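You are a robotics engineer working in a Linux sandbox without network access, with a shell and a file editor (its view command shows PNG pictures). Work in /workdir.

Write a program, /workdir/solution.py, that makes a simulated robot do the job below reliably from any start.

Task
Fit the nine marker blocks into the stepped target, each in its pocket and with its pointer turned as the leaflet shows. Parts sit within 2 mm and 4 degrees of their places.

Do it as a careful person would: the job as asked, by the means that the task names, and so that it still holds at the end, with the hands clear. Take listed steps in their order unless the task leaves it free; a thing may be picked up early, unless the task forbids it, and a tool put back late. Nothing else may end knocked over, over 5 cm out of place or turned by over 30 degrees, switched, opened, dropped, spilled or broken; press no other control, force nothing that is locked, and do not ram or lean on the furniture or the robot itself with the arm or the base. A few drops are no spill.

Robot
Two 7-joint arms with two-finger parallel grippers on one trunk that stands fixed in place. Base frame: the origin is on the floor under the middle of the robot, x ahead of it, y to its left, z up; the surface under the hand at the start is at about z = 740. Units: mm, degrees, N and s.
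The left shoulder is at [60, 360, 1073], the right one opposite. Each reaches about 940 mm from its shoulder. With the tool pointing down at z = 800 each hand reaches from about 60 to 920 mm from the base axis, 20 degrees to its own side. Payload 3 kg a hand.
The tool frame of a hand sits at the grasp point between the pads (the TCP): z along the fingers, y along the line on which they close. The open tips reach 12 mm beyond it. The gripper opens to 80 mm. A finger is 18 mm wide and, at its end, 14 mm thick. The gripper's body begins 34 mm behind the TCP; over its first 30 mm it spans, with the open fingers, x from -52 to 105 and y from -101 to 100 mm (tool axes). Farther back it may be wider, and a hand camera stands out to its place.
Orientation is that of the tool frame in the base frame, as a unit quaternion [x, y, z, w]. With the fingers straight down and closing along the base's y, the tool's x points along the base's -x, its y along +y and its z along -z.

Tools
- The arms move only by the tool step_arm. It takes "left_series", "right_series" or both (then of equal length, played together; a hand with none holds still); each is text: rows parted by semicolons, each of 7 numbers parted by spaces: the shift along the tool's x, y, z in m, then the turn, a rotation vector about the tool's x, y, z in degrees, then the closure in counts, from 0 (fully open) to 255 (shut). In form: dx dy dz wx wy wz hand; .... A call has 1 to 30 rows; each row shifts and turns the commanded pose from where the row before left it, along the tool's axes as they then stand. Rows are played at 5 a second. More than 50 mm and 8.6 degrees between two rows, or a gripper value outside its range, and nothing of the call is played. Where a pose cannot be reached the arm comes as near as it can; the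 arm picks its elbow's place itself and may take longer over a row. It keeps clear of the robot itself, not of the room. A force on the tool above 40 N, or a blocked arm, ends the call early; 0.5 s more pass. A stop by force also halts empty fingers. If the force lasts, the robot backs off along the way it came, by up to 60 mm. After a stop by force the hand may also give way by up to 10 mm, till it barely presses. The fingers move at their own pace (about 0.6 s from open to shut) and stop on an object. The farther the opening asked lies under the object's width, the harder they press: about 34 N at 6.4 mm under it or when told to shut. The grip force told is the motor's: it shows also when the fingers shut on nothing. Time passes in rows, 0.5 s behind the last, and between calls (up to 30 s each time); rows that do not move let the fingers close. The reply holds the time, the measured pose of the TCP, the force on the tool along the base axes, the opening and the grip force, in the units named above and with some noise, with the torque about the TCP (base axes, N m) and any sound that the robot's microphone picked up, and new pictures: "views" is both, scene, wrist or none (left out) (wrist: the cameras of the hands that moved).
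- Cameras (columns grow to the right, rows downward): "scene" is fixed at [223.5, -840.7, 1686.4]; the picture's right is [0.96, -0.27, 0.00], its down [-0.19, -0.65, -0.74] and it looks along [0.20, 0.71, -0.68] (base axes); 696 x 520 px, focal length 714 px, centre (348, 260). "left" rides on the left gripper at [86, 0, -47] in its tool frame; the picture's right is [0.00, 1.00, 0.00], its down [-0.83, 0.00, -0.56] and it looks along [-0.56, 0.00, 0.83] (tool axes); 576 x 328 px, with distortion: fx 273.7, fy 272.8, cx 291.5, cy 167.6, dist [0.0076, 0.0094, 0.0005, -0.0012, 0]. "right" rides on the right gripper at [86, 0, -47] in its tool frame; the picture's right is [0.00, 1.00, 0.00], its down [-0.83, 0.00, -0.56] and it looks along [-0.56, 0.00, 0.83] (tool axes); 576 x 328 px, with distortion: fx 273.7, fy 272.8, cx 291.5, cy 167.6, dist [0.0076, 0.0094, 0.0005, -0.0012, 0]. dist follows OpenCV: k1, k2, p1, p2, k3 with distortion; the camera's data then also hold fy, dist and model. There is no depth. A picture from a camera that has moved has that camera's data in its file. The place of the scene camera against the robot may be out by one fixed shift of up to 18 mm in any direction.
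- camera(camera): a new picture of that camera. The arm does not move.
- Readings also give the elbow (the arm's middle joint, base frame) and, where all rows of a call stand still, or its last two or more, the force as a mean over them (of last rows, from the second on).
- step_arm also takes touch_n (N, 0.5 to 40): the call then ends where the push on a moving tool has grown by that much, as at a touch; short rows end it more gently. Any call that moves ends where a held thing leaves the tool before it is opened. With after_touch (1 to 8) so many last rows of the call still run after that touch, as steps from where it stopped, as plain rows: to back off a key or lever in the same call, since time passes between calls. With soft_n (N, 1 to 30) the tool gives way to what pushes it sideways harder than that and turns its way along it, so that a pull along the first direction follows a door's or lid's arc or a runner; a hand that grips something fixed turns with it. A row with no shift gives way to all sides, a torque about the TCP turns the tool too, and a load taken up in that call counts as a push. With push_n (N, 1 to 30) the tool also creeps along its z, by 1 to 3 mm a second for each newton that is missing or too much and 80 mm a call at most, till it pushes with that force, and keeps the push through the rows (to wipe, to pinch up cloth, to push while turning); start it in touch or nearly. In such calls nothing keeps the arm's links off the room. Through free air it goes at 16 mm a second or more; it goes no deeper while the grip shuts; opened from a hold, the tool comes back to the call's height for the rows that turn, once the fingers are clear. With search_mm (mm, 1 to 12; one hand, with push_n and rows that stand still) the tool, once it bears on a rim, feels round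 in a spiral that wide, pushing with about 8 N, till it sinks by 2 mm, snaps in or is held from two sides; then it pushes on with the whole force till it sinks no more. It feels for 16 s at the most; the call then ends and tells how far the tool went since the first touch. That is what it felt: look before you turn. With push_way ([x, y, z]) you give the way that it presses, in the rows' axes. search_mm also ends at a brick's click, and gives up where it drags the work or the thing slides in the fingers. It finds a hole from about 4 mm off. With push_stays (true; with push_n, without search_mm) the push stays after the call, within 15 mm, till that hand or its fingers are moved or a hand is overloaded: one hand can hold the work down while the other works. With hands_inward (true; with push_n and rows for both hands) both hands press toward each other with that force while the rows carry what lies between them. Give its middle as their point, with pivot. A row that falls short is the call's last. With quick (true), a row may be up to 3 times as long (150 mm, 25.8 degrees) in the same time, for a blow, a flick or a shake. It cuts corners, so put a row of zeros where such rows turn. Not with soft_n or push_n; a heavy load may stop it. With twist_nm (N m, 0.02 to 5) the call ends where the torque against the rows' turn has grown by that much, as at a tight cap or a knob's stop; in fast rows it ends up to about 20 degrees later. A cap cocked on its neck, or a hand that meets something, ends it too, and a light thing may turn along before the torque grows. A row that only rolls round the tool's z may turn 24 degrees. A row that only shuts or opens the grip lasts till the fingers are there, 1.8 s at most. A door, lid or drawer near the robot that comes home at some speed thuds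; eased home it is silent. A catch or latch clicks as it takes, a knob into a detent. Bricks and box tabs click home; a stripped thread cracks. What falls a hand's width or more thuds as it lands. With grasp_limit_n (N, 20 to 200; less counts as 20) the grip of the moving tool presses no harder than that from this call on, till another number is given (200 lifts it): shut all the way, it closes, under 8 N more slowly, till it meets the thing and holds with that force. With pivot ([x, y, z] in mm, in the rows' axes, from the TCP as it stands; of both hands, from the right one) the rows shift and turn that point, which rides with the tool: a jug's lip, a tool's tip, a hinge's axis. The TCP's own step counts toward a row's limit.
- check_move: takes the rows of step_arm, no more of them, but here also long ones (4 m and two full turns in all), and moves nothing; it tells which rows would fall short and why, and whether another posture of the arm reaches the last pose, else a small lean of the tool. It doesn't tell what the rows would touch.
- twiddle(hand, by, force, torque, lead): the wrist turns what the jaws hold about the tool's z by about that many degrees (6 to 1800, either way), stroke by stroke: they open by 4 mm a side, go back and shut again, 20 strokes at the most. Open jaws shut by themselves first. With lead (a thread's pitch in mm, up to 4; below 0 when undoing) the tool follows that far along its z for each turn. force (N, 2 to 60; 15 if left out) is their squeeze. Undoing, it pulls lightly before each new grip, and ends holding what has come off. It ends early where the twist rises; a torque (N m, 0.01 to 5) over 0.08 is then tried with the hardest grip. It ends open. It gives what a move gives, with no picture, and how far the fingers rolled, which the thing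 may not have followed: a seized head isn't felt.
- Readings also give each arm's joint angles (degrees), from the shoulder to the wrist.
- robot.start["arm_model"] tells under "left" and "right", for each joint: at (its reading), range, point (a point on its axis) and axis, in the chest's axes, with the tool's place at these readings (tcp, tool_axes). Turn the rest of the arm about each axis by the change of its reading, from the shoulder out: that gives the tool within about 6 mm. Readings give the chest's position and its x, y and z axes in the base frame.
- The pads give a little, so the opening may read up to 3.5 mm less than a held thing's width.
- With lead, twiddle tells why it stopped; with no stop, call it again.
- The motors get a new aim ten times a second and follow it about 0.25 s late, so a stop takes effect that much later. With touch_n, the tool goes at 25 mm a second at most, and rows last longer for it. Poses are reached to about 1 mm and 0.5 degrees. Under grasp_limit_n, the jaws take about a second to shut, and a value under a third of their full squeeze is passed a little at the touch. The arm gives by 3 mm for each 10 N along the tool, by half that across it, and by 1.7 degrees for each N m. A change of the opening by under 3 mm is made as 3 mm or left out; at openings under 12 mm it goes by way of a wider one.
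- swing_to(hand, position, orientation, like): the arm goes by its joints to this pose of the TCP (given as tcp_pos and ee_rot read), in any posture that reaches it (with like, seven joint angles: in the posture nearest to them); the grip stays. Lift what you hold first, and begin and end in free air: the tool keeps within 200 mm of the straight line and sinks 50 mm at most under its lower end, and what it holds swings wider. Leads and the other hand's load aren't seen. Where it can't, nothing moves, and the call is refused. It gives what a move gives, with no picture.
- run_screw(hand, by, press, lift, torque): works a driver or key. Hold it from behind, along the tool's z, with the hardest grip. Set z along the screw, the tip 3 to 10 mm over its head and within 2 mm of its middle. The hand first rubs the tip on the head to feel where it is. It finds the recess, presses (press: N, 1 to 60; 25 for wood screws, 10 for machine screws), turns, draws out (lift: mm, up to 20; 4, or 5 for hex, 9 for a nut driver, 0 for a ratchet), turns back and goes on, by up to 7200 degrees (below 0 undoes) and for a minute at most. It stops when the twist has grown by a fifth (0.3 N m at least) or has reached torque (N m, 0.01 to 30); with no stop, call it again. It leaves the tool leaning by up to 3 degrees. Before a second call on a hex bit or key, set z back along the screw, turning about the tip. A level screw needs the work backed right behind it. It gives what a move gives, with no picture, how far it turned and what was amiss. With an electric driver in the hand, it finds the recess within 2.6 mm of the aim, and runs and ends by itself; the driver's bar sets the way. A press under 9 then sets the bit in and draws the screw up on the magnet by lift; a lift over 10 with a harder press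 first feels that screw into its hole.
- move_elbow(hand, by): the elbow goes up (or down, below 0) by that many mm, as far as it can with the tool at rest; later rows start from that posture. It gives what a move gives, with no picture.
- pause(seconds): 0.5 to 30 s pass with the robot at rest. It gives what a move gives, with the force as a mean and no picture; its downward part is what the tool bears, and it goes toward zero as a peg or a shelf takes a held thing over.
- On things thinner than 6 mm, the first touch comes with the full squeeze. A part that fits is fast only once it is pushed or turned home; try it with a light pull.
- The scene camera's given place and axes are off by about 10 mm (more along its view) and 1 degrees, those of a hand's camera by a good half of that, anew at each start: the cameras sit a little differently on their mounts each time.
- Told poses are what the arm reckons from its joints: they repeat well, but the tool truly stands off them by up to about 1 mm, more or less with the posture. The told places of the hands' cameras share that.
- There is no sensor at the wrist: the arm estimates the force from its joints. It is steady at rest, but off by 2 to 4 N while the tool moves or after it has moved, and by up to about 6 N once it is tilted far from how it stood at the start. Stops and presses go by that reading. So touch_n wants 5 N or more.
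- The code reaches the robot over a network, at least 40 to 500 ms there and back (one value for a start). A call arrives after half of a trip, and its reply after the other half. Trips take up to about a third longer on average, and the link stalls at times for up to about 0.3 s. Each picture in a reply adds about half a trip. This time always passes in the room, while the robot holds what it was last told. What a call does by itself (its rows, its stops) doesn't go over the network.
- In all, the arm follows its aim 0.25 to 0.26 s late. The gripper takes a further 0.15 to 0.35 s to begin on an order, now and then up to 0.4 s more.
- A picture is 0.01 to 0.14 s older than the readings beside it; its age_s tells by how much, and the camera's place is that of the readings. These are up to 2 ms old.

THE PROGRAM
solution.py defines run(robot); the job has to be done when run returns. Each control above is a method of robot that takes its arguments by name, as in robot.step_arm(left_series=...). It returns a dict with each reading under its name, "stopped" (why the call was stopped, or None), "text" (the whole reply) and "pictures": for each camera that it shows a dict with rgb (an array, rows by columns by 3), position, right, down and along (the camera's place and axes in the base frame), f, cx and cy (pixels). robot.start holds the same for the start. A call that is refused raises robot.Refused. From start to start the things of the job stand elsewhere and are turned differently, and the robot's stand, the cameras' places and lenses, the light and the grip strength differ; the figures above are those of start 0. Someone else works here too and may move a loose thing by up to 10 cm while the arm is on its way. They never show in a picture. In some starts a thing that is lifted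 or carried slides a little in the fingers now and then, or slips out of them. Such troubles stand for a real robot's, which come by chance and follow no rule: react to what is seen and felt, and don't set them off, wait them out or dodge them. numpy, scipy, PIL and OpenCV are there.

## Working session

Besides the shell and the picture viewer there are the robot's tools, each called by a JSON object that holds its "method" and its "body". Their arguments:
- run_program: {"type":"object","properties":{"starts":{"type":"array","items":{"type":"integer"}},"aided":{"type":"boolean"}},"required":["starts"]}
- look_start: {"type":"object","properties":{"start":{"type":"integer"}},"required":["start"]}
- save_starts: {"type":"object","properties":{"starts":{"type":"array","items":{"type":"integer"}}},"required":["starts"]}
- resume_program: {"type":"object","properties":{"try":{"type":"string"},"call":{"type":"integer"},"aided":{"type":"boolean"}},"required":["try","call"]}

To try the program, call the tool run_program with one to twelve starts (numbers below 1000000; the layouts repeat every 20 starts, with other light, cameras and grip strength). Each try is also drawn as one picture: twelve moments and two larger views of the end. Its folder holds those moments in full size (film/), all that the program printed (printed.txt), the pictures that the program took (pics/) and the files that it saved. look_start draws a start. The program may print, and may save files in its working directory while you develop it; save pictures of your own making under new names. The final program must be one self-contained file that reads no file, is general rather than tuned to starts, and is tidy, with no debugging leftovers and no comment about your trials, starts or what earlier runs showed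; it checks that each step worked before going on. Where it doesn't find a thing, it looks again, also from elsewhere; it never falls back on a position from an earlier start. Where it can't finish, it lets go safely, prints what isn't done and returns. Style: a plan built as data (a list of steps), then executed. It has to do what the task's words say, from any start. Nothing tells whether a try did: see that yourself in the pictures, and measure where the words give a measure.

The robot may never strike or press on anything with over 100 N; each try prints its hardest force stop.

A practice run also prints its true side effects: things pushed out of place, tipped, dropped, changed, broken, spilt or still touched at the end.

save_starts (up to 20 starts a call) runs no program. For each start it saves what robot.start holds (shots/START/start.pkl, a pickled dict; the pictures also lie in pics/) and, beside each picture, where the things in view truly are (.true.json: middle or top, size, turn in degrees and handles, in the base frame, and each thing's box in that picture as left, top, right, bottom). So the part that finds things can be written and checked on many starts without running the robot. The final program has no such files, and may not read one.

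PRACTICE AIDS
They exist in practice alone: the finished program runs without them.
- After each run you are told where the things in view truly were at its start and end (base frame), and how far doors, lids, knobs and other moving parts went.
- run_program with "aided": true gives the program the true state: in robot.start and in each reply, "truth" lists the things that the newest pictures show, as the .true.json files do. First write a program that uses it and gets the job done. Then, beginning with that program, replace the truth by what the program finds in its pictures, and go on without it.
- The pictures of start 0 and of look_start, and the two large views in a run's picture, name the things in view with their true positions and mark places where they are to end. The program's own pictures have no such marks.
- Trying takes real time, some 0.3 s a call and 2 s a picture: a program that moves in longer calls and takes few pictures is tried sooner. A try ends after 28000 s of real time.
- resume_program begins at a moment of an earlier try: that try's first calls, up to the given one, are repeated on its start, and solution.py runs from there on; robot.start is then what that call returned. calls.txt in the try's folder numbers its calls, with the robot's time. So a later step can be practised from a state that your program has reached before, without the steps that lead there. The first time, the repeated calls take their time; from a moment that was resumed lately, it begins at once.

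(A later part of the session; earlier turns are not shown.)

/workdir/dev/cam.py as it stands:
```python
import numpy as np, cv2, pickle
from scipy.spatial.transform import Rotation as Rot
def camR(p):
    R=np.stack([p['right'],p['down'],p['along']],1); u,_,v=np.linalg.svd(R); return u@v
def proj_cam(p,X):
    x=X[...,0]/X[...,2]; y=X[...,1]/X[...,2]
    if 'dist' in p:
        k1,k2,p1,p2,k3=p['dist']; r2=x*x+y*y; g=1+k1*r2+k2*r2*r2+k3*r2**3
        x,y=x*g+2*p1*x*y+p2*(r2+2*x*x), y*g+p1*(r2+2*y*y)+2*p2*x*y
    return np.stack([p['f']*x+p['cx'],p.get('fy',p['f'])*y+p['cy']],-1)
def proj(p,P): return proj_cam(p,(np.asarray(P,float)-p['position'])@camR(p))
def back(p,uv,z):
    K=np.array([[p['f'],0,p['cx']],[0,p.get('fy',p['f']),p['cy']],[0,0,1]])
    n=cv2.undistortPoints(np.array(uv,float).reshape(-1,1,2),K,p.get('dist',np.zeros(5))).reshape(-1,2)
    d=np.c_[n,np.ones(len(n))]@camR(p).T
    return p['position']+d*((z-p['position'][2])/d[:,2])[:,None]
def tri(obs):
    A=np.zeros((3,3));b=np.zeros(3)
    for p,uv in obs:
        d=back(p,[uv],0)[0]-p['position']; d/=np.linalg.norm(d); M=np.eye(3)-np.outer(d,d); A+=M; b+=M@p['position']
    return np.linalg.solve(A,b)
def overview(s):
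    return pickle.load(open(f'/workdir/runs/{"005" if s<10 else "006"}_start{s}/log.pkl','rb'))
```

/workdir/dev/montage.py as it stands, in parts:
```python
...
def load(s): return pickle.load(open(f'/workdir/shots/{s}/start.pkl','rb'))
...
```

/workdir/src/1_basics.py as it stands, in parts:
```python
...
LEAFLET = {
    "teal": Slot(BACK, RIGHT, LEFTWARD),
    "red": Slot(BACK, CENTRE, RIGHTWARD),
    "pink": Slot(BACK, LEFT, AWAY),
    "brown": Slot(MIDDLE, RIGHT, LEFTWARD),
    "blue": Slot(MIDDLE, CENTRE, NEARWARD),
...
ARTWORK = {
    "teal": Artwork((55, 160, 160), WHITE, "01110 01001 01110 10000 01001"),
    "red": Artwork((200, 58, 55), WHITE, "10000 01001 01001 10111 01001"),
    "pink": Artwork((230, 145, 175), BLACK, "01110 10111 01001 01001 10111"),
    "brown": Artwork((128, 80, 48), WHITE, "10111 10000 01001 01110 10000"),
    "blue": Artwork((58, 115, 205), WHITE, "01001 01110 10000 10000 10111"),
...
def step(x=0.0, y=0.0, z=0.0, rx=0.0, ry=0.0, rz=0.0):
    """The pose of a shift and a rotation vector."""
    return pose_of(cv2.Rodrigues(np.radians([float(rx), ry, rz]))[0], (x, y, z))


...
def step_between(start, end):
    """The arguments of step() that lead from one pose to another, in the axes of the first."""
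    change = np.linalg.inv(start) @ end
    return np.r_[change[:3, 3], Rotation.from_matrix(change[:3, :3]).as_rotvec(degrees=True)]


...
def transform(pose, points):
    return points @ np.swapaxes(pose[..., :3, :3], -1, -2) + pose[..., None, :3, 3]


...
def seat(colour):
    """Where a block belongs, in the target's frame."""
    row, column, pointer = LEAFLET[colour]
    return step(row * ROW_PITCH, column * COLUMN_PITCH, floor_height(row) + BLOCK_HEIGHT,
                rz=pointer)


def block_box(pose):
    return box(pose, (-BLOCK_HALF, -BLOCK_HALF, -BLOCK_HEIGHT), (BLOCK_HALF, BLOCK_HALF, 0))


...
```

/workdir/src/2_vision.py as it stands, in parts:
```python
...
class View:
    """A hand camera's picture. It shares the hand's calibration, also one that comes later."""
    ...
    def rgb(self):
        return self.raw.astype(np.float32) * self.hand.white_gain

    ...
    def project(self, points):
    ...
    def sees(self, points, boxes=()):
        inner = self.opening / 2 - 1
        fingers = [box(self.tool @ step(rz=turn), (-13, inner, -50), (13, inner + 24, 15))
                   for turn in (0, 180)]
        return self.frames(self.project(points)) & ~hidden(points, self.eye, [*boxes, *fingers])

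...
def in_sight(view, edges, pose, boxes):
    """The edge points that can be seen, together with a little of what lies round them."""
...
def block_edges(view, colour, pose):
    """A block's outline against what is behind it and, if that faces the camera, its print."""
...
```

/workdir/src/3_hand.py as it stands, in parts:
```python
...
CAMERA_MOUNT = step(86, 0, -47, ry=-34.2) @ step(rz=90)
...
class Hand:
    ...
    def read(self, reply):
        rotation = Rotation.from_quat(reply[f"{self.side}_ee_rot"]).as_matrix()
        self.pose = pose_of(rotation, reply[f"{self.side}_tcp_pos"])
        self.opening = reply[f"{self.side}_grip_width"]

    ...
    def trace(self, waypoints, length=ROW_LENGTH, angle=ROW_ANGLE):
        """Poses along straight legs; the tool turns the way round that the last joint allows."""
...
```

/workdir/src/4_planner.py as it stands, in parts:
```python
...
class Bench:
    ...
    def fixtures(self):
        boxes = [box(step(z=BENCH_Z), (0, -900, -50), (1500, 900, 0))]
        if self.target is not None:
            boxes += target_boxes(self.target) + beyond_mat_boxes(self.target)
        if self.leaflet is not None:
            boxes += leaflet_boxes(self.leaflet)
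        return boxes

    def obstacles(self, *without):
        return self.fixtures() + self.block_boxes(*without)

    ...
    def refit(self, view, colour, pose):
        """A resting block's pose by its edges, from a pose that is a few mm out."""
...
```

```bash
cd /workdir && ls runs | tail -8 && cat runs/009_start5/trace.txt | head -30; echo; cat runs/009_start13/trace.txt | head -30; echo; grep -n -B8 -A12 "fell short" runs/009_start0/trace.txt | cut -c1-220; grep -n -B8 -A6 "fell short" runs/009_start1/trace.txt | cut -c1-220
```

```text
007_start1
008_start3
009_start0
009_start1
009_start13
009_start15
009_start2
009_start5
  5     6 look_at left [620 120 740] 440.0 0 [577.0 119.4 1093.2 -179.9 19.9]
  5     6 spot_target 0.76 [696.2 7.1 740.0 0.0 0.0]
  8     9 look_at left [606 157 740] 440.0 0 [562.9 158.0 1092.8 -179.9 19.9]
 11    12 look_at left [806 177 740] 440.0 0 [702.8 176.7 1079.3 179.9 10.2]
 15    20 look_at right [606 -143 740] 440.0 0 [563.4 -142.9 1092.8 -179.7 20.1]
 18    23 look_at right [806 -163 740] 440.0 0 [702.6 -163.0 1080.8 179.6 10.0]
 18    23 leaflet [873.5 -69.8 740.0 -7.0 0.0] [0.21 0.33 0.25 0.35] 1.5s
 21    28 look_at right [696 7 768] 200.0 0 [690.2 6.7 888.3 -179.9 10.0]
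 21    28   fit_target [16.17 -1.44 3.01 0.23 0.11 0.50] 0.81/409
 24    32 look_at right [696 7 768] 200.0 55 [693.5 2.2 890.4 -125.3 9.8]
 24    32   fit_target [17.22 -2.40 3.16 0.21 0.17 0.50] 0.93/456
 27    38 look_at right [696 7 768] 200.0 -55 [705.6 -5.1 888.2 125.1 19.8]
 27    38   fit_target [17.30 -0.89 3.44 0.10 0.01 0.39] 0.92/424
 27    38 calibrated right [0.57 -0.01 3.36 0.02 -0.11 -0.06] [713.9 5.8 740.0 0.5 0.1] [1.10 1.07 1.12]
 31    51 look_at left [714 6 768] 200.0 0 [690.0 7.1 887.0 180.0 0.1]
 31    51   fit_target [-10.65 0.85 -0.83 0.09 0.67 -1.07] 0.85/437
 34    56 look_at left [714 6 768] 200.0 55 [723.3 18.1 888.8 -124.8 19.8]
 34    56   fit_target [-6.37 -8.29 2.37 -0.25 0.38 -0.98] 0.95/417
 37    62 look_at left [714 6 768] 200.0 -55 [709.8 10.7 889.3 124.8 9.8]
 37    62   fit_target [-4.95 9.63 0.71 0.50 0.09 -1.03] 0.92/436
 37    62 calibrated left [-0.35 7.70 5.11 -0.51 -0.13 -0.00] [714.3 5.8 740.0 -0.6 0.1] [1.01 1.01 1.07]
 37    62 leaflet [878.4 -69.8 739.6 -7.6 0.1] [0.21 0.33 0.25 0.36 0.19 0.13 0.08 0.27 0.13 0.15] 3.5s
 37    62 blocks {'teal': '[713.1 -193.7 764.0 -4.5 0.6]', 'purple': '[528.5 218.7 764.0 51.3 0.6]', 'orange': '[795.5 168.3 764.0 163.5 1.8]', 'blue': '[493.2 38.2 763.9 21.5 0.3]', 'yellow': '[613.2 -167.4 764.0 38.6 1.3]', 'pink': '[529.8 -143.6 764.4 177.3 0.6]', 'red': '[705.5 215.1 764.0 -32.5 0.7]', 'brown': '[779.8 240.5 764.0 93.3 0.4]', 'green': '[787.0 -184.9 764.1 154.9 0.6]'}
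 37    62 PRINT fit the teal block: there is no clear way for the left hand
 37    62 PRINT fit the teal block: there is no clear way for the left hand
 37    62 PRINT fit the teal block: there is no clear way for the left hand
 37    62 PRINT fit the teal block: there is no clear way for the left hand
 37    62 PRINT fit the teal block: there is no clear way for the left hand
 37    62 PRINT fit the teal block: there is no clear way for the left hand
 37    62 PRINT Not done: fit the teal block; fit the red block; fit the pink block; fit the brown block; fit the blue block; fit the yellow block; fit the purple block; fit the orange block; fit the green block; check every block; take the hands clear

  5     6 look_at left [620 120 740] 440.0 0 [577.1 119.5 1092.8 -179.8 20.0]
  5     6 spot_target 0.71 [760.4 51.2 740.0 -4.0 0.0]
  8    10 look_at left [681 207 740] 440.0 0 [638.0 206.6 1092.8 179.6 20.1]
 11    13 look_at left [882 213 740] 440.0 0 [720.9 213.7 1057.2 -179.9 0.1]
 15    23 look_at right [660 -92 740] 440.0 0 [618.2 -93.5 1092.6 179.6 19.9]
 18    26 look_at right [858 -126 740] 440.0 0 [697.0 -125.9 1056.3 -179.8 0.3]
 18    26 leaflet [896.9 39.6 740.0 -4.5 0.0] [0.32 0.38 0.30 0.40] 1.6s
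 21    32 look_at right [760 51 768] 200.0 0 [713.6 51.7 880.0 179.8 10.0]
 21    32   fit_target [4.78 7.06 0.33 -0.15 1.06 3.83] 0.85/439
 24    38 look_at right [760 51 768] 200.0 55 [746.0 28.6 887.0 -124.8 0.3]
 24    38   fit_target [2.17 7.83 -0.41 -0.47 0.30 3.95] 0.94/457
 27    44 look_at right [760 51 768] 200.0 -55 [724.5 82.0 879.5 140.1 10.3]
 27    44   fit_target [6.89 4.76 0.46 0.19 0.51 3.89] 0.84/453
 27    44 calibrated right [-2.85 -4.03 -1.62 -0.51 0.04 0.07] [763.7 55.2 739.9 -0.1 0.2] [1.21 1.25 1.33]
 27    44 PRINT calibrate the left camera: there is no clear way for the right hand
 27    44 PRINT calibrate the left camera: there is no clear way for the right hand
 27    44 PRINT calibrate the left camera: there is no clear way for the right hand
 27    44 PRINT calibrate the left camera: there is no clear way for the right hand
 27    44 PRINT calibrate the left camera: there is no clear way for the right hand
 27    44 PRINT calibrate the left camera: there is no clear way for the right hand
 27    44 PRINT Not done: calibrate the left camera; place the leaflet more exactly; find the blocks; fit the teal block; fit the red block; fit the pink block; fit the brown block; fit the blue block; fit the yellow block; fit the purple block; fit the orange block; fit the green block; check every block; take the hands clear
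 27    44 PRINT take the hands clear: there is no clear way for the right hand
 27    44 PRINT take the hands clear: there is no clear way for the right hand
 27    44 PRINT take the hands clear: there is no clear way for the right hand
 27    44 PRINT take the hands clear: there is no clear way for the right hand
 27    44 PRINT take the hands clear: there is no clear way for the right hand
 27    44 PRINT take the hands clear: there is no clear way for the right hand

120-200   322     feel 8.0 [0.2 -0.5 -0.0] [0.1 0.3 0.0] [-1.8, -0.2, 1.3] 
121-201   322     feel 8.0 [0.2 0.4 -0.1] [0.1 -0.1 0.0] [-2.3, -1.1, 0.8] 
122-202   324     feel 10.0 [0.2 -0.5 3.7] [0.1 -0.1 0.0] [-2.0, -0.6, 1.7] touch
123-205   326   observe orange [0.3 -0.2 0.3 0.1 -0.3 -0.0] seat 0.7 0.6
124-208   338 MOVE green right from [596.3 -151.5 763.0 -132.6 0.4] to [458.3 125.6 775.9 89.5 0.2] yaws 137 -0 lean 0 [0 0 -12] 0  0.1s
125-209   338   observe green [-0.7 1.0 1.5 -0.0 -0.2 0.1]
126-211   342     feel 8.0 [-0.1 0.7 0.3] [0.1 -0.0 0.0] [-0.7, 0.5, 0.3] 
127-215   346   held green [0.27 0.16 0.55 0.26 0.20 0.00] 1.00/62 w 39.2
128:216   351 PRINT fit the green block: the right hand did not arrive: it fell short
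129-218   356     feel 8.0 [0.9 0.4 15.6] [0.1 -0.0 0.2] [-1.8, 0.1, 1.1] touch
130-223   370 MOVE green left from [547.0 -155.1 763.7 119.5 0.2] to [458.3 125.6 775.9 89.5 0.2] yaws 30 -0 lean 0 [0 0 -12] 0  0.1s
131-224   370   observe brown [1.7 -1.1 0.6 -1.0 -0.0 0.2] seat 3.3 0.6; green [0.1 -0.3 1.1 -0.6 -0.1 -0.7]
132-226   374     feel 8.0 [-0.1 -1.0 -0.0] [0.1 -0.2 0.2] [-2.0, -0.2, 0.6] 
133-230   378   held green [0.23 0.03 0.53 0.05 0.90 0.39] 1.00/89 w 39.2
134-232   381   held green [-0.23 -0.01 0.09 0.09 -0.11 0.12] 1.00/88 w 39.2
135-232   381   fit_target [-0.18 -0.10 -0.27 -0.07 0.07 -0.08] 0.82/154
136-233   384     feel 8.0 [0.1 0.3 -0.2] [0.1 0.1 -0.1] [-2.1, 0.0, 0.8] 
137-234   386     feel 10.0 [0.2 0.2 3.9] [0.1 0.1 -0.1] [-1.0, -0.3, 1.3] touch
138-237   388   observe green [0.2 -0.3 0.6 -0.8 -0.4 0.4] seat 0.4 0.9
139-238   394 PRINT All nine blocks are in their pockets.
121-202   325     feel 8.0 [-0.5 0.3 0.3] [0.3 -0.3 0.3] [0.6, -0.6, 0.9] 
122-203   326     feel 8.0 [0.4 -0.4 -0.3] [-0.0 0.2 -0.2] [0.1, -0.4, 2.5] 
123-204   328     feel 10.0 [0.4 -0.2 3.3] [-0.0 0.1 -0.3] [0.2, 0.6, 0.8] touch
124-207   330   observe orange [0.0 0.2 0.2 0.0 -1.2 0.1] seat 0.4 1.0
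125-210   342 MOVE green right from [555.1 -100.8 764.1 -146.0 0.2] to [508.5 175.5 776.0 89.7 0.1] yaws 124 -0 lean 0 [0 0 -12] 0  0.1s
126-211   342   observe green [1.0 -0.2 -0.3 -0.4 -0.0 0.2]
127-213   345     feel 8.0 [0.2 -0.3 0.8] [-0.1 0.0 -0.0] [0.2, -0.2, -1.0] 
128-217   350   held green [-0.65 0.09 0.89 -0.02 0.27 0.23] 1.00/116 w 39.1
129:218   354 PRINT fit the green block: the right hand did not arrive: it fell short
130-220   359     feel 8.0 [0.6 -0.1 14.9] [0.1 0.1 0.1] [-0.2, 1.8, 0.0] touch
131-225   373 MOVE green left from [527.9 -104.6 764.1 89.7 0.1] to [508.5 175.5 776.0 89.7 0.1] yaws -0 -0 lean 0 [0 0 -12] 0  0.1s
132-226   373   observe green [-0.6 -0.9 0.5 -0.7 -0.0 -0.9]
133-228   377     feel 8.0 [0.2 -0.3 0.2] [-0.0 0.0 0.2] [-0.4, -0.5, 2.7] 
134-232   381   held green [0.25 -0.08 -0.23 -0.07 0.60 -0.01] 1.00/91 w 39.1
135-234   385   held green [-0.04 -0.01 0.06 0.08 0.06 0.08] 1.00/93 w 39.1
```

```bash
cd /workdir && grep -n -B10 -A22 "left the tool" runs/009_start15/trace.txt | cut -c1-220; grep -n -B12 -A8 "teal LOST" runs/009_start2/trace.txt | cut -c1-220
```

```text
94-168   294   held purple [-0.13 0.00 0.09 -0.14 0.02 0.02] 0.93/128 w 39.3
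95-168   294   fit_target [0.09 -0.38 0.36 0.09 -0.56 -0.12] 0.87/154
96-169   296     feel 8.0 [-0.1 -0.5 -0.4] [0.0 0.2 0.1] [1.3, -0.2, 0.3] 
97-170   297     feel 8.0 [0.2 -0.0 -0.0] [0.0 0.2 0.1] [0.9, 0.6, 0.4] 
98-171   299     feel 10.0 [0.8 -0.3 3.6] [-0.3 -0.5 0.1] [0.0, 0.7, 1.5] touch
99-174   302   observe purple [0.4 -0.2 -0.2 0.5 -1.0 0.2] seat 0.9 0.6
100-176   308 MOVE orange left from [369.8 102.1 764.7 -53.3 0.2] to [508.0 55.7 775.9 -0.3 0.2] yaws -53 -0 lean 0 [0 0 -12] 0  0.1s
101-177   308   observe orange [-0.1 0.4 -0.1 0.1 -0.7 -0.6]
102-179   312     feel 8.0 [0.8 0.5 0.2] [-0.1 -0.2 0.2] [0.0, 0.3, 0.0] 
103-183   316   held orange [-0.33 0.06 0.19 -0.20 0.75 0.58] 1.00/118 w 39.3
104:184   319   STOP stopped in row 6 (left hand): the held thing left the tool; the commanded pose is now the measured one
105:184   319 PRINT fit the orange block: the left hand did not arrive: stopped in row 6 (left hand): the held thing left the tool; the commanded pose is now the measured one
106-188   324 look_at left [475 206 740] 352.0 0 [446.3 207.5 1000.5 -179.9 20.1]
107-190   329 MOVE orange left from [435.7 80.0 764.0 -23.2 0.3] to [508.0 55.7 775.9 -0.3 0.2] yaws -23 -0 lean 0 [0 0 -12] 0  0.1s
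108-191   329   observe orange [1.3 0.7 0.6 0.3 -0.3 0.1]
109-193   333     feel 8.0 [0.1 -0.2 -0.1] [0.0 0.0 0.1] [0.8, 1.0, 0.6] 
110-197   338   held orange [0.08 0.06 0.12 0.01 0.18 -0.06] 1.00/120 w 39.3
111-199   340   held orange [-0.06 0.01 0.06 0.01 0.06 0.07] 1.00/120 w 39.3
112-199   340   fit_target [0.39 -0.15 0.08 0.04 0.12 0.00] 0.96/157
113-200   343     feel 8.0 [-0.5 0.3 -0.6] [0.0 -0.2 0.1] [1.0, -0.8, -0.9] 
114-201   344     feel 8.0 [0.4 0.2 -0.0] [0.3 0.5 -0.1] [0.0, 0.2, -0.6] 
115-202   346     feel 10.0 [0.2 -0.7 3.5] [0.0 -0.2 0.1] [0.1, -0.5, -0.2] touch
116-205   349   observe orange [-0.3 -0.3 0.0 -0.1 -1.0 0.1] seat 0.5 0.9
117-208   361 MOVE green right from [606.9 -125.6 764.1 17.2 0.5] to [508.4 125.7 775.9 89.7 0.2] yaws 107 180 lean -8 [0 -1 -11] 0  0.1s
118-209   361   observe green [1.3 -0.1 0.2 0.0 0.6 0.5]
119-211   365     feel 8.0 [0.5 0.4 0.4] [-0.2 0.1 -0.1] [3.7, 1.5, -1.0] 
120-215   369   held green [-0.19 0.25 0.30 0.45 0.14 0.18] 1.00/118 w 39.3
121-217   374   held green [-0.72 -0.01 2.21 -0.17 -0.35 -0.19] 1.00/116 w 39.3
122-217   374   fit_target [-0.28 -0.35 0.10 -0.06 -0.44 0.41] 0.68/157
123-218   376     feel 8.0 [0.3 0.9 0.1] [0.0 -0.1 -0.0] [1.8, -0.8, 0.6] 
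124-219   377     feel 8.0 [-0.4 -0.3 -0.1] [0.0 -0.1 -0.0] [1.6, 1.1, 0.0] 
125-220   379     feel 10.0 [0.1 -0.3 3.4] [0.0 0.0 -0.1] [2.4, 2.8, 0.2] touch
126-223   382   observe green [0.2 -0.1 0.1 0.9 -0.2 -0.0] seat 1.2 0.6
127-225   392 PRINT All nine blocks are in their pockets.
74-125   188     feel 8.0 [0.7 -0.3 0.5] [-0.0 0.4 -0.2] [0.4, 0.1, 0.5] 
75-126   189     feel 10.0 [0.5 -0.1 3.3] [0.2 -0.1 0.3] [-2.3, -1.2, 5.8] 
76-129   192   observe blue [-0.3 0.2 -0.1 0.2 1.5 -0.4] seat 0.8 1.3
77-132   203 MOVE yellow right from [628.2 -170.3 764.5 -7.4 0.5] to [615.5 75.4 791.9 -90.4 0.1] yaws 83 -0 lean 0 [0 0 -12] 0  0.1s
78-133   203   observe yellow [0.4 -0.9 -0.4 0.6 0.5 -0.5]
79-135   207     feel 8.0 [-0.4 -0.1 -0.2] [-0.1 -0.2 0.1] [0.0, -0.1, -0.2] 
80-139   211   held yellow [-0.11 -0.58 -0.06 -0.19 0.56 -0.16] 0.97/123 w 39.2
81-141   215   held yellow [-0.08 0.01 0.09 -0.05 0.14 0.03] 1.00/122 w 39.2
82-141   215   fit_target [-1.18 -1.16 -0.76 -0.04 0.20 -0.36] 0.83/232
83-142   217     feel 8.0 [0.1 0.5 0.5] [-0.4 -0.0 0.5] [0.2, -0.4, 0.6] 
84-143   218     feel 8.0 [0.3 -0.3 -0.5] [0.4 0.1 0.1] [0.3, -0.1, 0.2] 
85-144   219     feel 10.0 [0.1 0.2 3.9] [-0.4 -0.0 -0.1] [-1.1, -1.5, 7.5] 
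86:147   222   observe teal LOST; pink [-0.7 -2.1 -0.7 0.1 0.5 -0.0] seat 1.6 0.3; blue [1.8 1.2 -0.3 0.1 -1.3 0.1] seat 1.6 0.4; yellow [0.1 0.2 0.8 1.2 0.1 -0.2] seat 1.3 1.1
87-151   232 look_at left [526 156 740] 352.0 0 [499.9 161.5 1002.5 -179.9 20.1]
88-155   240 look_at right [524 -144 740] 352.0 0 [502.6 -142.7 993.6 180.0 20.3]
89-159   249 look_at left [726 175 740] 352.0 0 [701.2 181.5 1002.3 -179.6 20.0]
90-163   258 look_at right [724 -165 740] 352.0 0 [705.0 -164.8 993.9 179.8 19.7]
91-167   266 look_at left [467 246 740] 352.0 0 [439.8 252.7 1003.0 179.8 20.0]
92-171   274 look_at right [463 -234 740] 352.0 0 [441.8 -231.5 994.5 -179.7 20.3]
93-175   281 look_at left [677 285 740] 352.0 0 [651.7 290.6 1002.6 -179.5 20.1]
94-179   289 look_at right [673 -275 740] 352.0 0 [653.6 -273.4 994.2 179.9 20.1]
```

```bash
cd /workdir && cat dev/off.py && python - <<'E'
import pickle
for run,i in (('009_start0',215),('009_start1',217)):
    log=pickle.load(open(f'runs/{run}/log.pkl','rb'))
    for k in (i-9,i):
        n,kw,r=log[k]
        print(k,n,{a:(b if len(str(b))<100 else str(len(b.split(';')))+' rows') for a,b in kw.items()}); print(r['text'][:1500]); print()
E
```

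```text
import sys,glob,pickle,json,time; sys.path.insert(0,'/workdir/dev')
for f in sorted(glob.glob('/workdir/src/[12]_*.py')): exec(compile(open(f).read(),f,'exec'))
from cam import overview, camR
np.set_printoptions(precision=2,suppress=True,linewidth=170)
ORDER=['green','orange','purple','yellow','blue','brown','pink','red','teal']
class H:
    def __init__(s):
        a=np.radians(34.21); s.mount=pose_of(np.array([[0,1,0],[-np.cos(a),0,-np.sin(a)],[-np.sin(a),0,np.cos(a)]]).T,(86,0,-47)); s.white_gain=np.ones(3,np.float32)
def mkview(hand,side,reading,pic):
    hand.pose=pose_of(Rotation.from_quat(reading[side+'_ee_rot']).as_matrix(),reading[side+'_tcp_pos']); hand.opening=reading[side+'_grip_width']
    return View(hand,pic)
def true_blocks(s):
    th=[t for t in json.load(open(f'/workdir/shots/{s}/pics/000_scene.true.json'))['things'] if t['name']=='marker block']
    assert len(th)==9
    return {c:step(t['centre'][0],t['centre'][1],764,rz=t['yaw']+90) for c,t in zip(ORDER,th)}
def true_things(s):
    th={}
    for c in('scene','left','right'):
        for t in json.load(open(f'/workdir/shots/{s}/pics/000_{c}.true.json'))['things']: th.setdefault(t['name'],t)
    for _,r in overview(s):
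        for t in r['truth']: th.setdefault(t['name'],t)
    return th
def true_target(s):
    c=true_things(s)['pocket camera']['centre']; return step(c[0]-535+514,round((c[1]-397)/50)*50+55,740)
def true_leaflet(s):
    t=true_things(s).get('leaflet')
    return None if t is None else step(*t['centre'][:2],740,rz=t['yaw']+90)@step(-96.5)
def overlay(view,items,scale=2):
    im=cv2.resize(view.raw[:,:,::-1],None,fx=scale,fy=scale,interpolation=cv2.INTER_CUBIC)
    for pts,col in items:
        for u in view.project(pts): cv2.circle(im,tuple((((u+.5)*scale-.5)*16).astype(int)),18,col,-1,cv2.LINE_AA,4)
    return im[::-1,::-1]
def draw_boxes(view,boxes,im,scale,col=(0,255,0)):
    for b in boxes:
        for ax in range(3):
            for sg in product((1,-1),repeat=2):
                t=np.linspace(-1,1,9); P=np.zeros((9,3)); P[:,ax]=t; P[:,[i for i in range(3) if i!=ax]]=sg
                W=transform(b.pose,P*b.half)
                if (transform(np.linalg.inv(view.camera),W)[:,2]<20).any(): continue
                u=(view.project(W)+.5)*scale-.5
                cv2.polylines(im,[(u*16).astype(np.int32)],False,col,1,cv2.LINE_AA,4)
def big(view,scale): return cv2.resize(view.raw[:,:,::-1],None,fx=scale,fy=scale,interpolation=cv2.INTER_CUBIC)
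206 check_move {'right_series': '12 rows'}
every row is in reach

215 step_arm {'right_series': '23 rows'}
time_s: 350.6
left_tcp_pos: [359.3, 537.9, 1083.4]
left_ee_rot: [0.002, 1.0, 0.003, 0.001]
left_force: [-1.2, -0.5, 0.4]
left_torque: [-0.1, -0.08, 0.14]
left_grip_width: 47.2
left_gripper_force: 0.0
left_joint angles: [109.6, 45.2, -145.3, 150.3, 25.1, 70.8, -53.2]
left_elbow: [45.1, 177.8, 1344.2]
right_tcp_pos: [469.3, 104.0, 849.1]
right_ee_rot: [-0.09, 0.996, 0.004, 0.001]
right_force: [-3.7, 0.1, -0.4]
right_torque: [0.06, -0.45, -0.03]
right_grip_width: 39.2
right_gripper_force: 34.3
right_joint angles: [163.6, -94.0, -89.7, 106.2, -93.7, 90.9, 79.6]
right_elbow: [385.8, -369.9, 1051.2]
right hand out of reach, approached as far as the arm can: row 19 (row 19: joint 1 at its end (1 is at the shoulder); short by 7.0 mm and 3.0 degrees)
right joints allow a turn about the tool's z of: [30.0, -280.0]
chest position: [0.0, 0.0, 1073.1]
chest axes: [[1.0, 0.0, 0.0001], [0.0, 1.0, 0.0], [-0.0001, 0.0, 1.0]]

208 check_move {'right_series': '12 rows'}
every row is in reach

217 step_arm {'right_series': '21 rows'}
time_s: 353.6
left_tcp_pos: [360.2, 539.6, 1080.4]
left_ee_rot: [0.001, 1.0, 0.0, 0.003]
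left_force: [-0.6, 1.1, 0.9]
left_torque: [-0.19, 0.04, -0.11]
left_grip_width: 47.1
left_gripper_force: 0.1
left_joint angles: [-10.0, -38.5, -18.9, 151.4, -12.6, 65.8, -20.0]
left_elbow: [-78.0, 362.9, 1369.1]
right_tcp_pos: [523.5, 90.2, 849.3]
right_ee_rot: [-0.327, 0.945, -0.001, 0.002]
right_force: [-0.8, 1.2, -1.3]
right_torque: [-0.08, 0.08, -0.13]
right_grip_width: 39.1
right_gripper_force: 30.9
right_joint angles: [163.8, -90.6, -91.6, 99.6, -91.2, 88.6, 45.2]
right_elbow: [385.9, -369.0, 1067.0]
right hand out of reach, approached as far as the arm can: row 14 (row 14: joint 1 at its end (1 is at the shoulder); short by 17.0 mm and 7.0 degrees)
right joints allow a turn about the tool's z of: [70.0, -250.0]
chest position: [-0.1, -0.1, 1073.0]
chest axes: [[1.0, 0.0, 0.0], [0.0, 1.0, 0.0], [0.0, 0.0, 1.0]]
```

```bash
cd /workdir && python - <<'E'
import pickle, numpy as np
np.set_printoptions(precision=0,suppress=True,linewidth=200)
log=pickle.load(open('runs/009_start0/log.pkl','rb'))
import pprint; pprint.pprint(log[0][2]['arm_model'],width=200,compact=True)
last={}
for k,(n,kw,r) in enumerate(log):
    if n!='step_arm': continue
    s='left' if 'left_series' in kw else 'right'
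    q=np.array(r[s+'_joint angles'])
    if s in last and np.abs(q-last[s]).max()<25: continue
    last[s]=q
    print(k,s[0],np.array(r[s+'_tcp_pos']),q,np.array(r[s+'_elbow']))
E
```

```text
{'left': {'at': [7.34, 6.49, 5.49, 120.26, -0.76, 53.31, 13.27],
          'axis': [[0.0, 0.0, -1.0], [0.1277, 0.9918, 0.0], [-0.1121, 0.0144, -0.9936], [0.2214, 0.9751, -0.0108], [-0.7803, 0.1838, 0.5979], [0.2291, 0.9734, -0.0002], [0.0005, 0.0, 1.0]],
          'point': [[60.0, 360.0, 0.0], [60.0, 360.0, 0.0], [95.4, 355.4, 314.0], [175.4, 337.2, 304.7], [523.2, 256.4, 141.2], [523.2, 256.4, 141.2], [608.8, 236.2, 34.2]],
          'range': [[-164.0, 164.0], [-99.0, 99.0], [-164.0, 164.0], [6.0, 174.0], [-164.0, 164.0], [-33.0, 179.0], [-209.0, 119.0]],
          'slides': [False, False, False, False, False, False, False],
          'tcp': [608.8, 236.2, -65.8],
          'tool_axes': [[-1.0, -0.0003, 0.0005], [-0.0003, 1.0, 0.0], [-0.0005, 0.0, -1.0]]},
 'right': {'at': [6.0, 6.02, 4.98, 109.43, -0.61, 64.54, 11.22],
           'axis': [[0.0, 0.0, 1.0], [-0.1046, 0.9945, 0.0], [0.1043, 0.011, 0.9945], [-0.1901, 0.9817, 0.0091], [0.8859, 0.1755, -0.4293], [-0.1945, 0.9809, -0.0004], [0.0006, -0.0003, -1.0]],
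           'point': [[60.0, -360.0, 0.0], [60.0, -360.0, 0.0], [93.0, -356.5, 314.3], [173.5, -340.9, 305.6], [548.6, -267.4, 215.3], [548.6, -267.4, 215.3], [635.0, -250.3, 108.3]],
           'range': [[-164.0, 164.0], [-99.0, 99.0], [-164.0, 164.0], [6.0, 174.0], [-164.0, 164.0], [-33.0, 179.0], [-209.0, 119.0]],
           'slides': [False, False, False, False, False, False, False],
           'tcp': [635.0, -250.3, 8.3],
           'tool_axes': [[-1.0, 0.0, -0.0006], [0.0, 1.0, -0.0003], [0.0006, -0.0003, -1.0]]}}
1 r [ 360. -540. 1081.] [-13. -38. -17. 151. -11.  66. -21.] [ -74. -354. 1371.]
3 l [ 577.  120. 1093.] [13. 15. 11. 93.  5. 90. 23.] [ 214.  309. 1357.]
6 l [ 387.  206. 1093.] [ 12. -22.   9. 136.  10.  85.  17.] [  14.  356. 1396.]
9 l [ 588.  226. 1093.] [ 8. 11.  6. 99.  4. 90. 13.] [ 197.  334. 1368.]
11 l [ 360.  541. 1082.] [-12. -38. -18. 151. -12.  66. -21.] [ -75.  358. 1371.]
13 r [ 387.  -94. 1092.] [ 10. -14.  22. 127.  16.  83.  27.] [  54. -329. 1398.]
16 r [ 587. -115. 1093.] [ 7. 18. 18. 90.  3. 91. 24.] [ 227. -314. 1350.]
25 r [529.  43. 889.] [ 21.  27.  17. 112.  18.  43.  78.] [ 250. -260. 1319.]
27 r [ 359. -539. 1079.] [ -5. -40. -23. 151. -16.  67. -17.] [ -86. -380. 1365.]
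29 l [532.  56. 887.] [ 16.  26.  16. 110.   4.  62.  29.] [ 257.  282. 1322.]
32 l [523.  68. 888.] [ 16.  18.  13. 125.  24.  42.  64.] [ 221.  296. 1350.]
35 l [524.  43. 888.] [ 18.  27.  20. 108. -17.  66.  -8.] [ 255.  266. 1318.]
38 l [290.  47. 825.] [  20.    7.   31.  158.  -11.   16. -156.] [ 149.  283. 1378.]
46 l [570. -14. 853.] [ 28.  32.   9. 109.  -6.  40. -50.] [ 262.  239. 1300.]
53 l [ 362.  542. 1079.] [-12. -37. -17. 151. -11.  66. -21.] [ -70.  356. 1373.]
55 r [319. 195. 824.] [ 55.  32.  10. 113. -10.  35. -66.] [ 184. -157. 1297.]
63 r [570.  54. 855.] [ 56.  36. -19. 103.  16.  43.  30.] [ 220. -168. 1283.]
72 r [ 410. -182.  823.] [ 37.   7.  -9. 157.   7.  16. -65.] [ 164. -298. 1376.]
80 r [569. 125. 854.] [ 58.  43. -17.  90.  14.  48.  36.] [ 226. -141. 1250.]
88 r [ 360. -540. 1080.] [ 23. -54. -46. 149. -36.  77.   1.] [-119. -501. 1307.]
90 l [598. 321. 826.] [  8.  26.  -2. 120.  -9.  46. -32.] [ 272.  333. 1320.]
98 l [342. 265. 812.] [ 16.   2.   3. 164.  -7.  28.  -5.] [ 146.  331. 1387.]
106 l [ 359.  540. 1080.] [ -8. -39. -21. 151. -15.  66. -18.] [ -83.  371. 1367.]
108 r [341. 266. 824.] [71. 42. -6. 94.  6. 44.  4.] [ 156. -104. 1251.]
116 r [514. -15. 837.] [  23.   26.   14.  122.   -9.   34. -137.] [ 245. -259. 1322.]
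138 r [360. 120. 825.] [ 62.  26.  -4. 123.   3.  32.   8.] [ 164. -174. 1320.]
146 r [513.  56. 837.] [ 58.  31. -16. 114.  12.  36.  35.] [ 201. -174. 1302.]
155 r [367.  32. 826.] [ 53.  18.  -1. 137.  -0.  25. -13.] [ 167. -220. 1348.]
163 r [514. 125. 837.] [ 58.  38. -12. 100.  11.  43.  40.] [ 212. -149. 1271.]
171 r [ 361. -540. 1078.] [ 24. -53. -46. 149. -36.  77.   1.] [-117. -502. 1308.]
173 l [444. 228. 824.] [ 32.   8. -11. 155.   5.  17. -73.] [ 175.  308. 1374.]
181 l [457. -14. 820.] [ 65.  26. -20. 128.  18.  28.  31.] [ 173.  184. 1324.]
189 l [526. 250. 828.] [  13.   18.   -2.  134.   19.   40. -148.] [ 234.  323. 1347.]
197 l [455.  56. 821.] [ 84.  25. -38. 143.  26.   7.  24.] [ 132.  175. 1332.]
205 l [ 359.  538. 1083.] [ 110.   45. -145.  150.   25.   71.  -53.] [  45.  178. 1344.]
207 r [ 596. -152.  824.] [ 147.  -45. -125.  118.  -53.   46.  -83.] [ 314. -443. 1261.]
215 r [469. 104. 849.] [164. -94. -90. 106. -94.  91.  80.] [ 386. -370. 1051.]
216 r [ 545. -156.  810.] [ 127.  -82. -100.  125.  -89.   77.   41.] [ 313. -564. 1102.]
220 r [ 362. -542. 1080.] [ 51. -84. -56. 145. -57. 104.  21.] [ -83. -642. 1154.]
222 l [ 548. -155.  823.] [ 93.  78. -72.  82.  75.  74.  45.] [ 122.   42. 1115.]
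230 l [459. 125. 821.] [113.  63. -76. 138.  81.  61. -20.] [  21.   60. 1197.]
237 l [ 362.  540. 1080.] [ 105.   46. -142.  150.   28.   72.  -56.] [  60.  168. 1337.]
```

```bash
cd /workdir && cat > dev/rep.py <<'E'
"""Offline access to a recorded try: R=Run('009_start2'); R.view(146)"""
import sys,glob,pickle,json,time,re
for f in sorted(glob.glob('/workdir/src/[1-9]_*.py')): exec(compile(open(f).read(),f,'exec'))
np.set_printoptions(precision=2,suppress=True,linewidth=170)
ORDER=['green','orange','purple','yellow','blue','brown','pink','red','teal']
CENTRES=[(514,55),(564,105),(614,5),(514,-45),(514,105),(714,5),(514,105),(564,5),(664,-45),(564,55),(514,5),(514,-95),(614,5),(764,55),(514,-45),(564,55),(564,5),(514,5),(514,5),(614,-95)]
class _Robot:
    def __init__(s,start): s.start=start
class Run:
    def __init__(s,name):
        s.name=name; s.log=pickle.load(open(f'/workdir/runs/{name}/log.pkl','rb')); s.trace=open(f'/workdir/runs/{name}/trace.txt').read()
        s.start=int(name.split('start')[1]); s.true_target=step(*CENTRES[s.start%20],740); s.target=s.true_target
        s.hands={k:Hand(_Robot(s.log[0][2]),k) for k in('left','right')}
        for m in re.finditer(r'calibrated (\w+) \[(.*?)\] \[(.*?)\] \[(.*?)\]',s.trace):
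            h=s.hands[m[1]]; h.mount=CAMERA_MOUNT@step(*map(float,m[2].split())); h.white_gain=np.float32(m[4].split())
            t=list(map(float,m[3].split())); s.target=step(*t[:3],rz=t[3])
        m=re.findall(r'leaflet \[(.*?)\]',s.trace)
        if m: t=list(map(float,m[-1].split())); s.leaflet=step(*t[:3],rz=t[3])
    def cams(s): return [i for i,(n,k,r) in enumerate(s.log) if n=='camera']
    def view(s,i):
        n,kw,r=s.log[i]; side=kw['camera']; h=s.hands[side]
        for k in range(i,-1,-1):
            if side+'_tcp_pos' in s.log[k][2]: h.read(s.log[k][2]); break
        p=dict(r['pictures'][side]); p['rgb']=cv2.imdecode(p['rgb'],1); return View(h,p)
    def truth(s,i): return s.log[i][2].get('truth')
def big(view,scale): return cv2.resize(view.raw[:,:,::-1],None,fx=scale,fy=scale,interpolation=cv2.INTER_CUBIC)
def dots(view,im,scale,pts,col=(0,0,255)):
    for u in view.project(pts): cv2.circle(im,tuple((((u+.5)*scale-.5)*16).astype(int)),14,col,-1,cv2.LINE_AA,4)
def draw_boxes(view,boxes,im,scale,col=(0,255,0)):
    for b in boxes:
        for ax in range(3):
            for sg in product((1,-1),repeat=2):
                t=np.linspace(-1,1,9); P=np.zeros((9,3)); P[:,ax]=t; P[:,[i for i in range(3) if i!=ax]]=sg
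                W=transform(b.pose,P*b.half)
                if (transform(np.linalg.inv(view.camera),W)[:,2]<20).any(): continue
                u=(view.project(W)+.5)*scale-.5
                cv2.polylines(im,[(u*16).astype(np.int32)],False,col,1,cv2.LINE_AA,4)
def save(name,ims,cols=2):
    ims=[i[::-1,::-1] for i in ims]
    while len(ims)%cols: ims.append(ims[0]*0)
    cv2.imwrite(f'/workdir/view/{name}.png',np.vstack([np.hstack(ims[i:i+cols]) for i in range(0,len(ims),cols)]))
E
python - <<'E'
exec(open('/workdir/dev/rep.py').read())
R=Run('009_start2'); v=R.view(146); b=Bench(); b.target=R.target; b.leaflet=R.leaflet
for c in list(LEAFLET)[:6]: b.blocks[c]=b.seat(c)
im=big(v,2)
for c in b.blocks:
    f=b.refit(v,c,b.blocks[c]); print(c,f.points,f.support,step_between(b.blocks[c],f.pose))
    e=in_sight(v,block_edges(v,c,f.pose),f.pose,b.obstacles(c)); dots(v,im,2,transform(f.pose,e.at))
save('a',[im],1)
print(R.truth(146)[:2])
print([l for l in R.trace.split('\n') if 'teal' in l and 'observe' in l])
E
```

```text
teal 92 1.0 [-0.97  1.11 -0.83  0.22 -0.11 -0.58]
red 17 1.0 [ 0.97 -0.91 -0.01  0.03  0.11  0.33]
pink 132 1.0 [-0.27 -1.53 -0.09  0.12 -0.08 -0.21]
brown 38 1.0 [-1.1   1.44 -0.31 -0.52 -0.35  0.13]
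blue 99 1.0 [ 0.92  1.28 -0.06  0.29 -0.12 -0.17]
yellow 130 1.0 [ 1.26 -0.3   0.12  0.86  0.03 -0.51]
[{'name': 'marker block', 'centre': [828.0, -239.0, 752.0], 'size': [40.0, 40.0, 24.0], 'yaw': -120.0, 'tilt': 0, 'foot_top_z': [740.0, 764.0]}, {'name': 'marker block', 'centre': [467.0, 98.0, 752.0], 'size': [40.0, 40.0, 24.0], 'yaw': 76.0, 'tilt': 0, 'foot_top_z': [740.0, 764.0]}]
[' 41    71   observe teal [30.5 54.1 1.0 0.6 0.1 -0.1]; yellow [3.8 -0.9 0.8 1.2 0.4 -0.1]', ' 44    73   observe teal [4.3 8.8 -0.2 0.3 -0.5 -0.1]', ' 47    75   observe teal [-0.3 -0.0 -0.3 -0.1 0.5 0.0]', ' 61    95   observe teal [0.4 0.0 0.2 -0.3 -0.8 -0.0] seat 1.1 0.5', '112   166   observe teal [0.6 -2.3 0.4 -0.1 -0.3 -0.0] seat 1.7 0.2; brown [-0.8 -0.1 0.6 -1.0 0.1 0.0] seat 1.4 0.9', '147   222   observe teal LOST; pink [-0.7 -2.1 -0.7 0.1 0.5 -0.0] seat 1.6 0.3; blue [1.8 1.2 -0.3 0.1 -1.3 0.1] seat 1.6 0.4; yellow [0.1 0.2 0.8 1.2 0.1 -0.2] seat 1.3 1.1']
```

View /workdir/view/a.png

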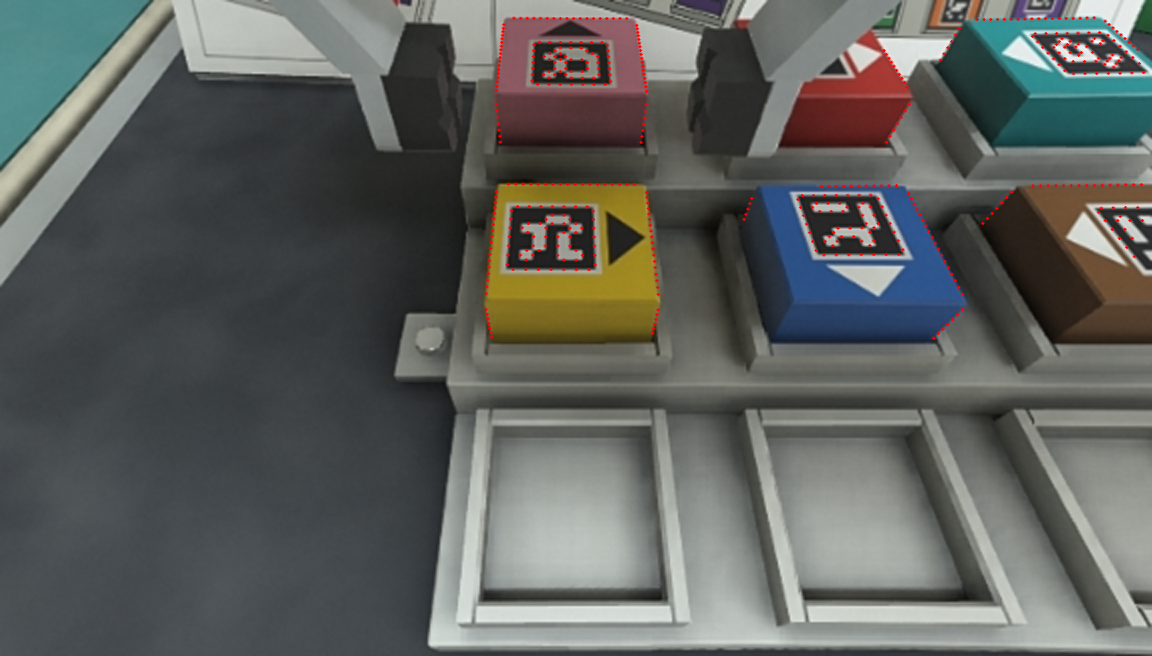

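```bash
cd /workdir
grep -h "feel 10\|feel 20" runs/00[89]*/trace.txt | awk '{print $4,$7}' | tr -d ']' | awk '{k=($2>8)?"rim":($2>5.5?"half":"in"); c[$1" "k]++} END{for(i in c)print i,c[i]}'; grep -h "held" runs/00[89]*/trace.txt | tr -d '[]' | awk '{if($5^2+$7^2>2 || $9^2>4)print}' 
python - <<'E'
exec(open('/workdir/dev/rep.py').read())
import colorsys
stat={}
for name in ('008_start3','009_start0','009_start1','009_start2','009_start15'):
    R=Run(name); b=Bench(); b.target=R.target; b.leaflet=R.leaflet
    for i in R.cams()[-12:]:
        v=R.view(i); rgb=v.rgb()
        for c in LEAFLET:
            f=b.refit(v,c,b.seat(c))
            if f.points<80 or f.support<.9: continue
            for face,P in (('top',[(12,15,0),(12,-15,0),(-5,16,0),(-5,-16,0)]),('side',[(20.3,0,-7),(-20.3,0,-7),(0,20.3,-7),(0,-20.3,-7)])):
                W=transform(f.pose,np.array(P,float)); ok=v.sees(W,b.fixtures()+[block_box(b.seat(o)) for o in LEAFLET])
                for u in v.project(W[ok]):
                    p=rgb[int(u[1]+.5),int(u[0]+.5)]; h,s,val=colorsys.rgb_to_hsv(*p/255)
                    stat.setdefault((c,face),[]).append(((h*360+60)%360-60,s,val*255))
for c in LEAFLET:
    h,s,val=colorsys.rgb_to_hsv(*np.array(ARTWORK[c].body)/255); print(c,'model %.0f %.2f %.0f'%((h*360+60)%360-60,s,val*255))
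    for face in('top','side'):
        if (c,face) in stat: a=np.array(stat[c,face]); print('    ',face,len(a),np.percentile(a,5,0),np.median(a,0),np.percentile(a,95,0))
E
```

```text
20.0 in 1
10.0 rim 10
10.0 in 45
 80   136   held pink -0.85 0.18 1.21 0.04 0.98 0.30 1.00/80 w 39.2
 64   118   held pink -0.67 0.45 12.35 -1.45 28.10 0.13 1.00/55 w 38.9
101   186   held pink -0.21 0.04 4.22 -0.10 -0.43 0.08 0.97/126 w 39.3
135   242   held blue -0.04 0.01 4.30 -0.18 -0.52 0.05 0.98/119 w 39.3
184   319   STOP stopped in row 6 (left hand): the held thing left the tool; the commanded pose is now the measured one
217   374   held green -0.72 -0.01 2.21 -0.17 -0.35 -0.19 1.00/116 w 39.3
teal model 180 0.66 160
     top 5 [184.84   0.7  143.64] [185.21   0.7  155.61] [185.82   0.71 157.98]
     side 2 [184.6    0.62 101.55] [185.21   0.62 126.29] [185.82   0.63 151.04]
red model 1 0.72 200
     top 7 [  1.2    0.67 150.31] [  1.72   0.68 170.56] [  2.29   0.7  173.35]
     side 6 [ 0.4   0.5  83.64] [  2.21   0.55 112.32] [  4.45   0.64 130.66]
pink model -21 0.37 230
     top 10 [-29.86   0.28 171.26] [-26.68   0.3  184.09] [-22.41   0.35 192.41]
     side 6 [-33.11   0.26  95.94] [-19.01   0.34 100.86] [-12.24   0.37 117.88]
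brown model 24 0.62 128
     top 16 [22.74  0.48 73.53] [25.34  0.54 85.49] [ 27.25   0.6  139.69]
     side 6 [23.45  0.37 53.16] [24.95  0.45 81.43] [26.32  0.57 89.75]
blue model 217 0.72 205
     top 26 [216.44   0.57  98.32] [217.94   0.6  123.6 ] [219.04   0.67 160.59]
     side 15 [158.79   0.04  30.92] [220.68   0.41  74.8 ] [223.6    0.55 131.14]
yellow model 51 0.70 232
     top 43 [ 44.89   0.64 125.42] [ 46.92   0.77 163.2 ] [ 58.59   0.82 225.47]
     side 19 [39.8   0.36 75.05] [ 45.7    0.63 102.5 ] [ 49.31   0.76 170.87]
purple model 265 0.59 170
     top 42 [264.89   0.5  122.74] [266.52   0.52 146.96] [268.86   0.53 195.75]
     side 14 [263.4    0.19  50.76] [273.34   0.27  74.25] [295.4    0.49 114.09]
orange model 25 0.79 230
     top 52 [ 22.39   0.69 151.03] [ 25.31   0.77 179.04] [ 26.78   0.79 229.16]
     side 17 [21.08  0.48 72.46] [ 23.61   0.72 129.48] [ 24.56   0.75 159.95]
green model 133 0.61 150
     top 14 [127.35   0.48  89.17] [130.85   0.53 112.03] [132.61   0.54 126.49]
     side 2 [129.4    0.48  76.15] [129.69   0.49  88.62] [129.99   0.49 101.09]
```

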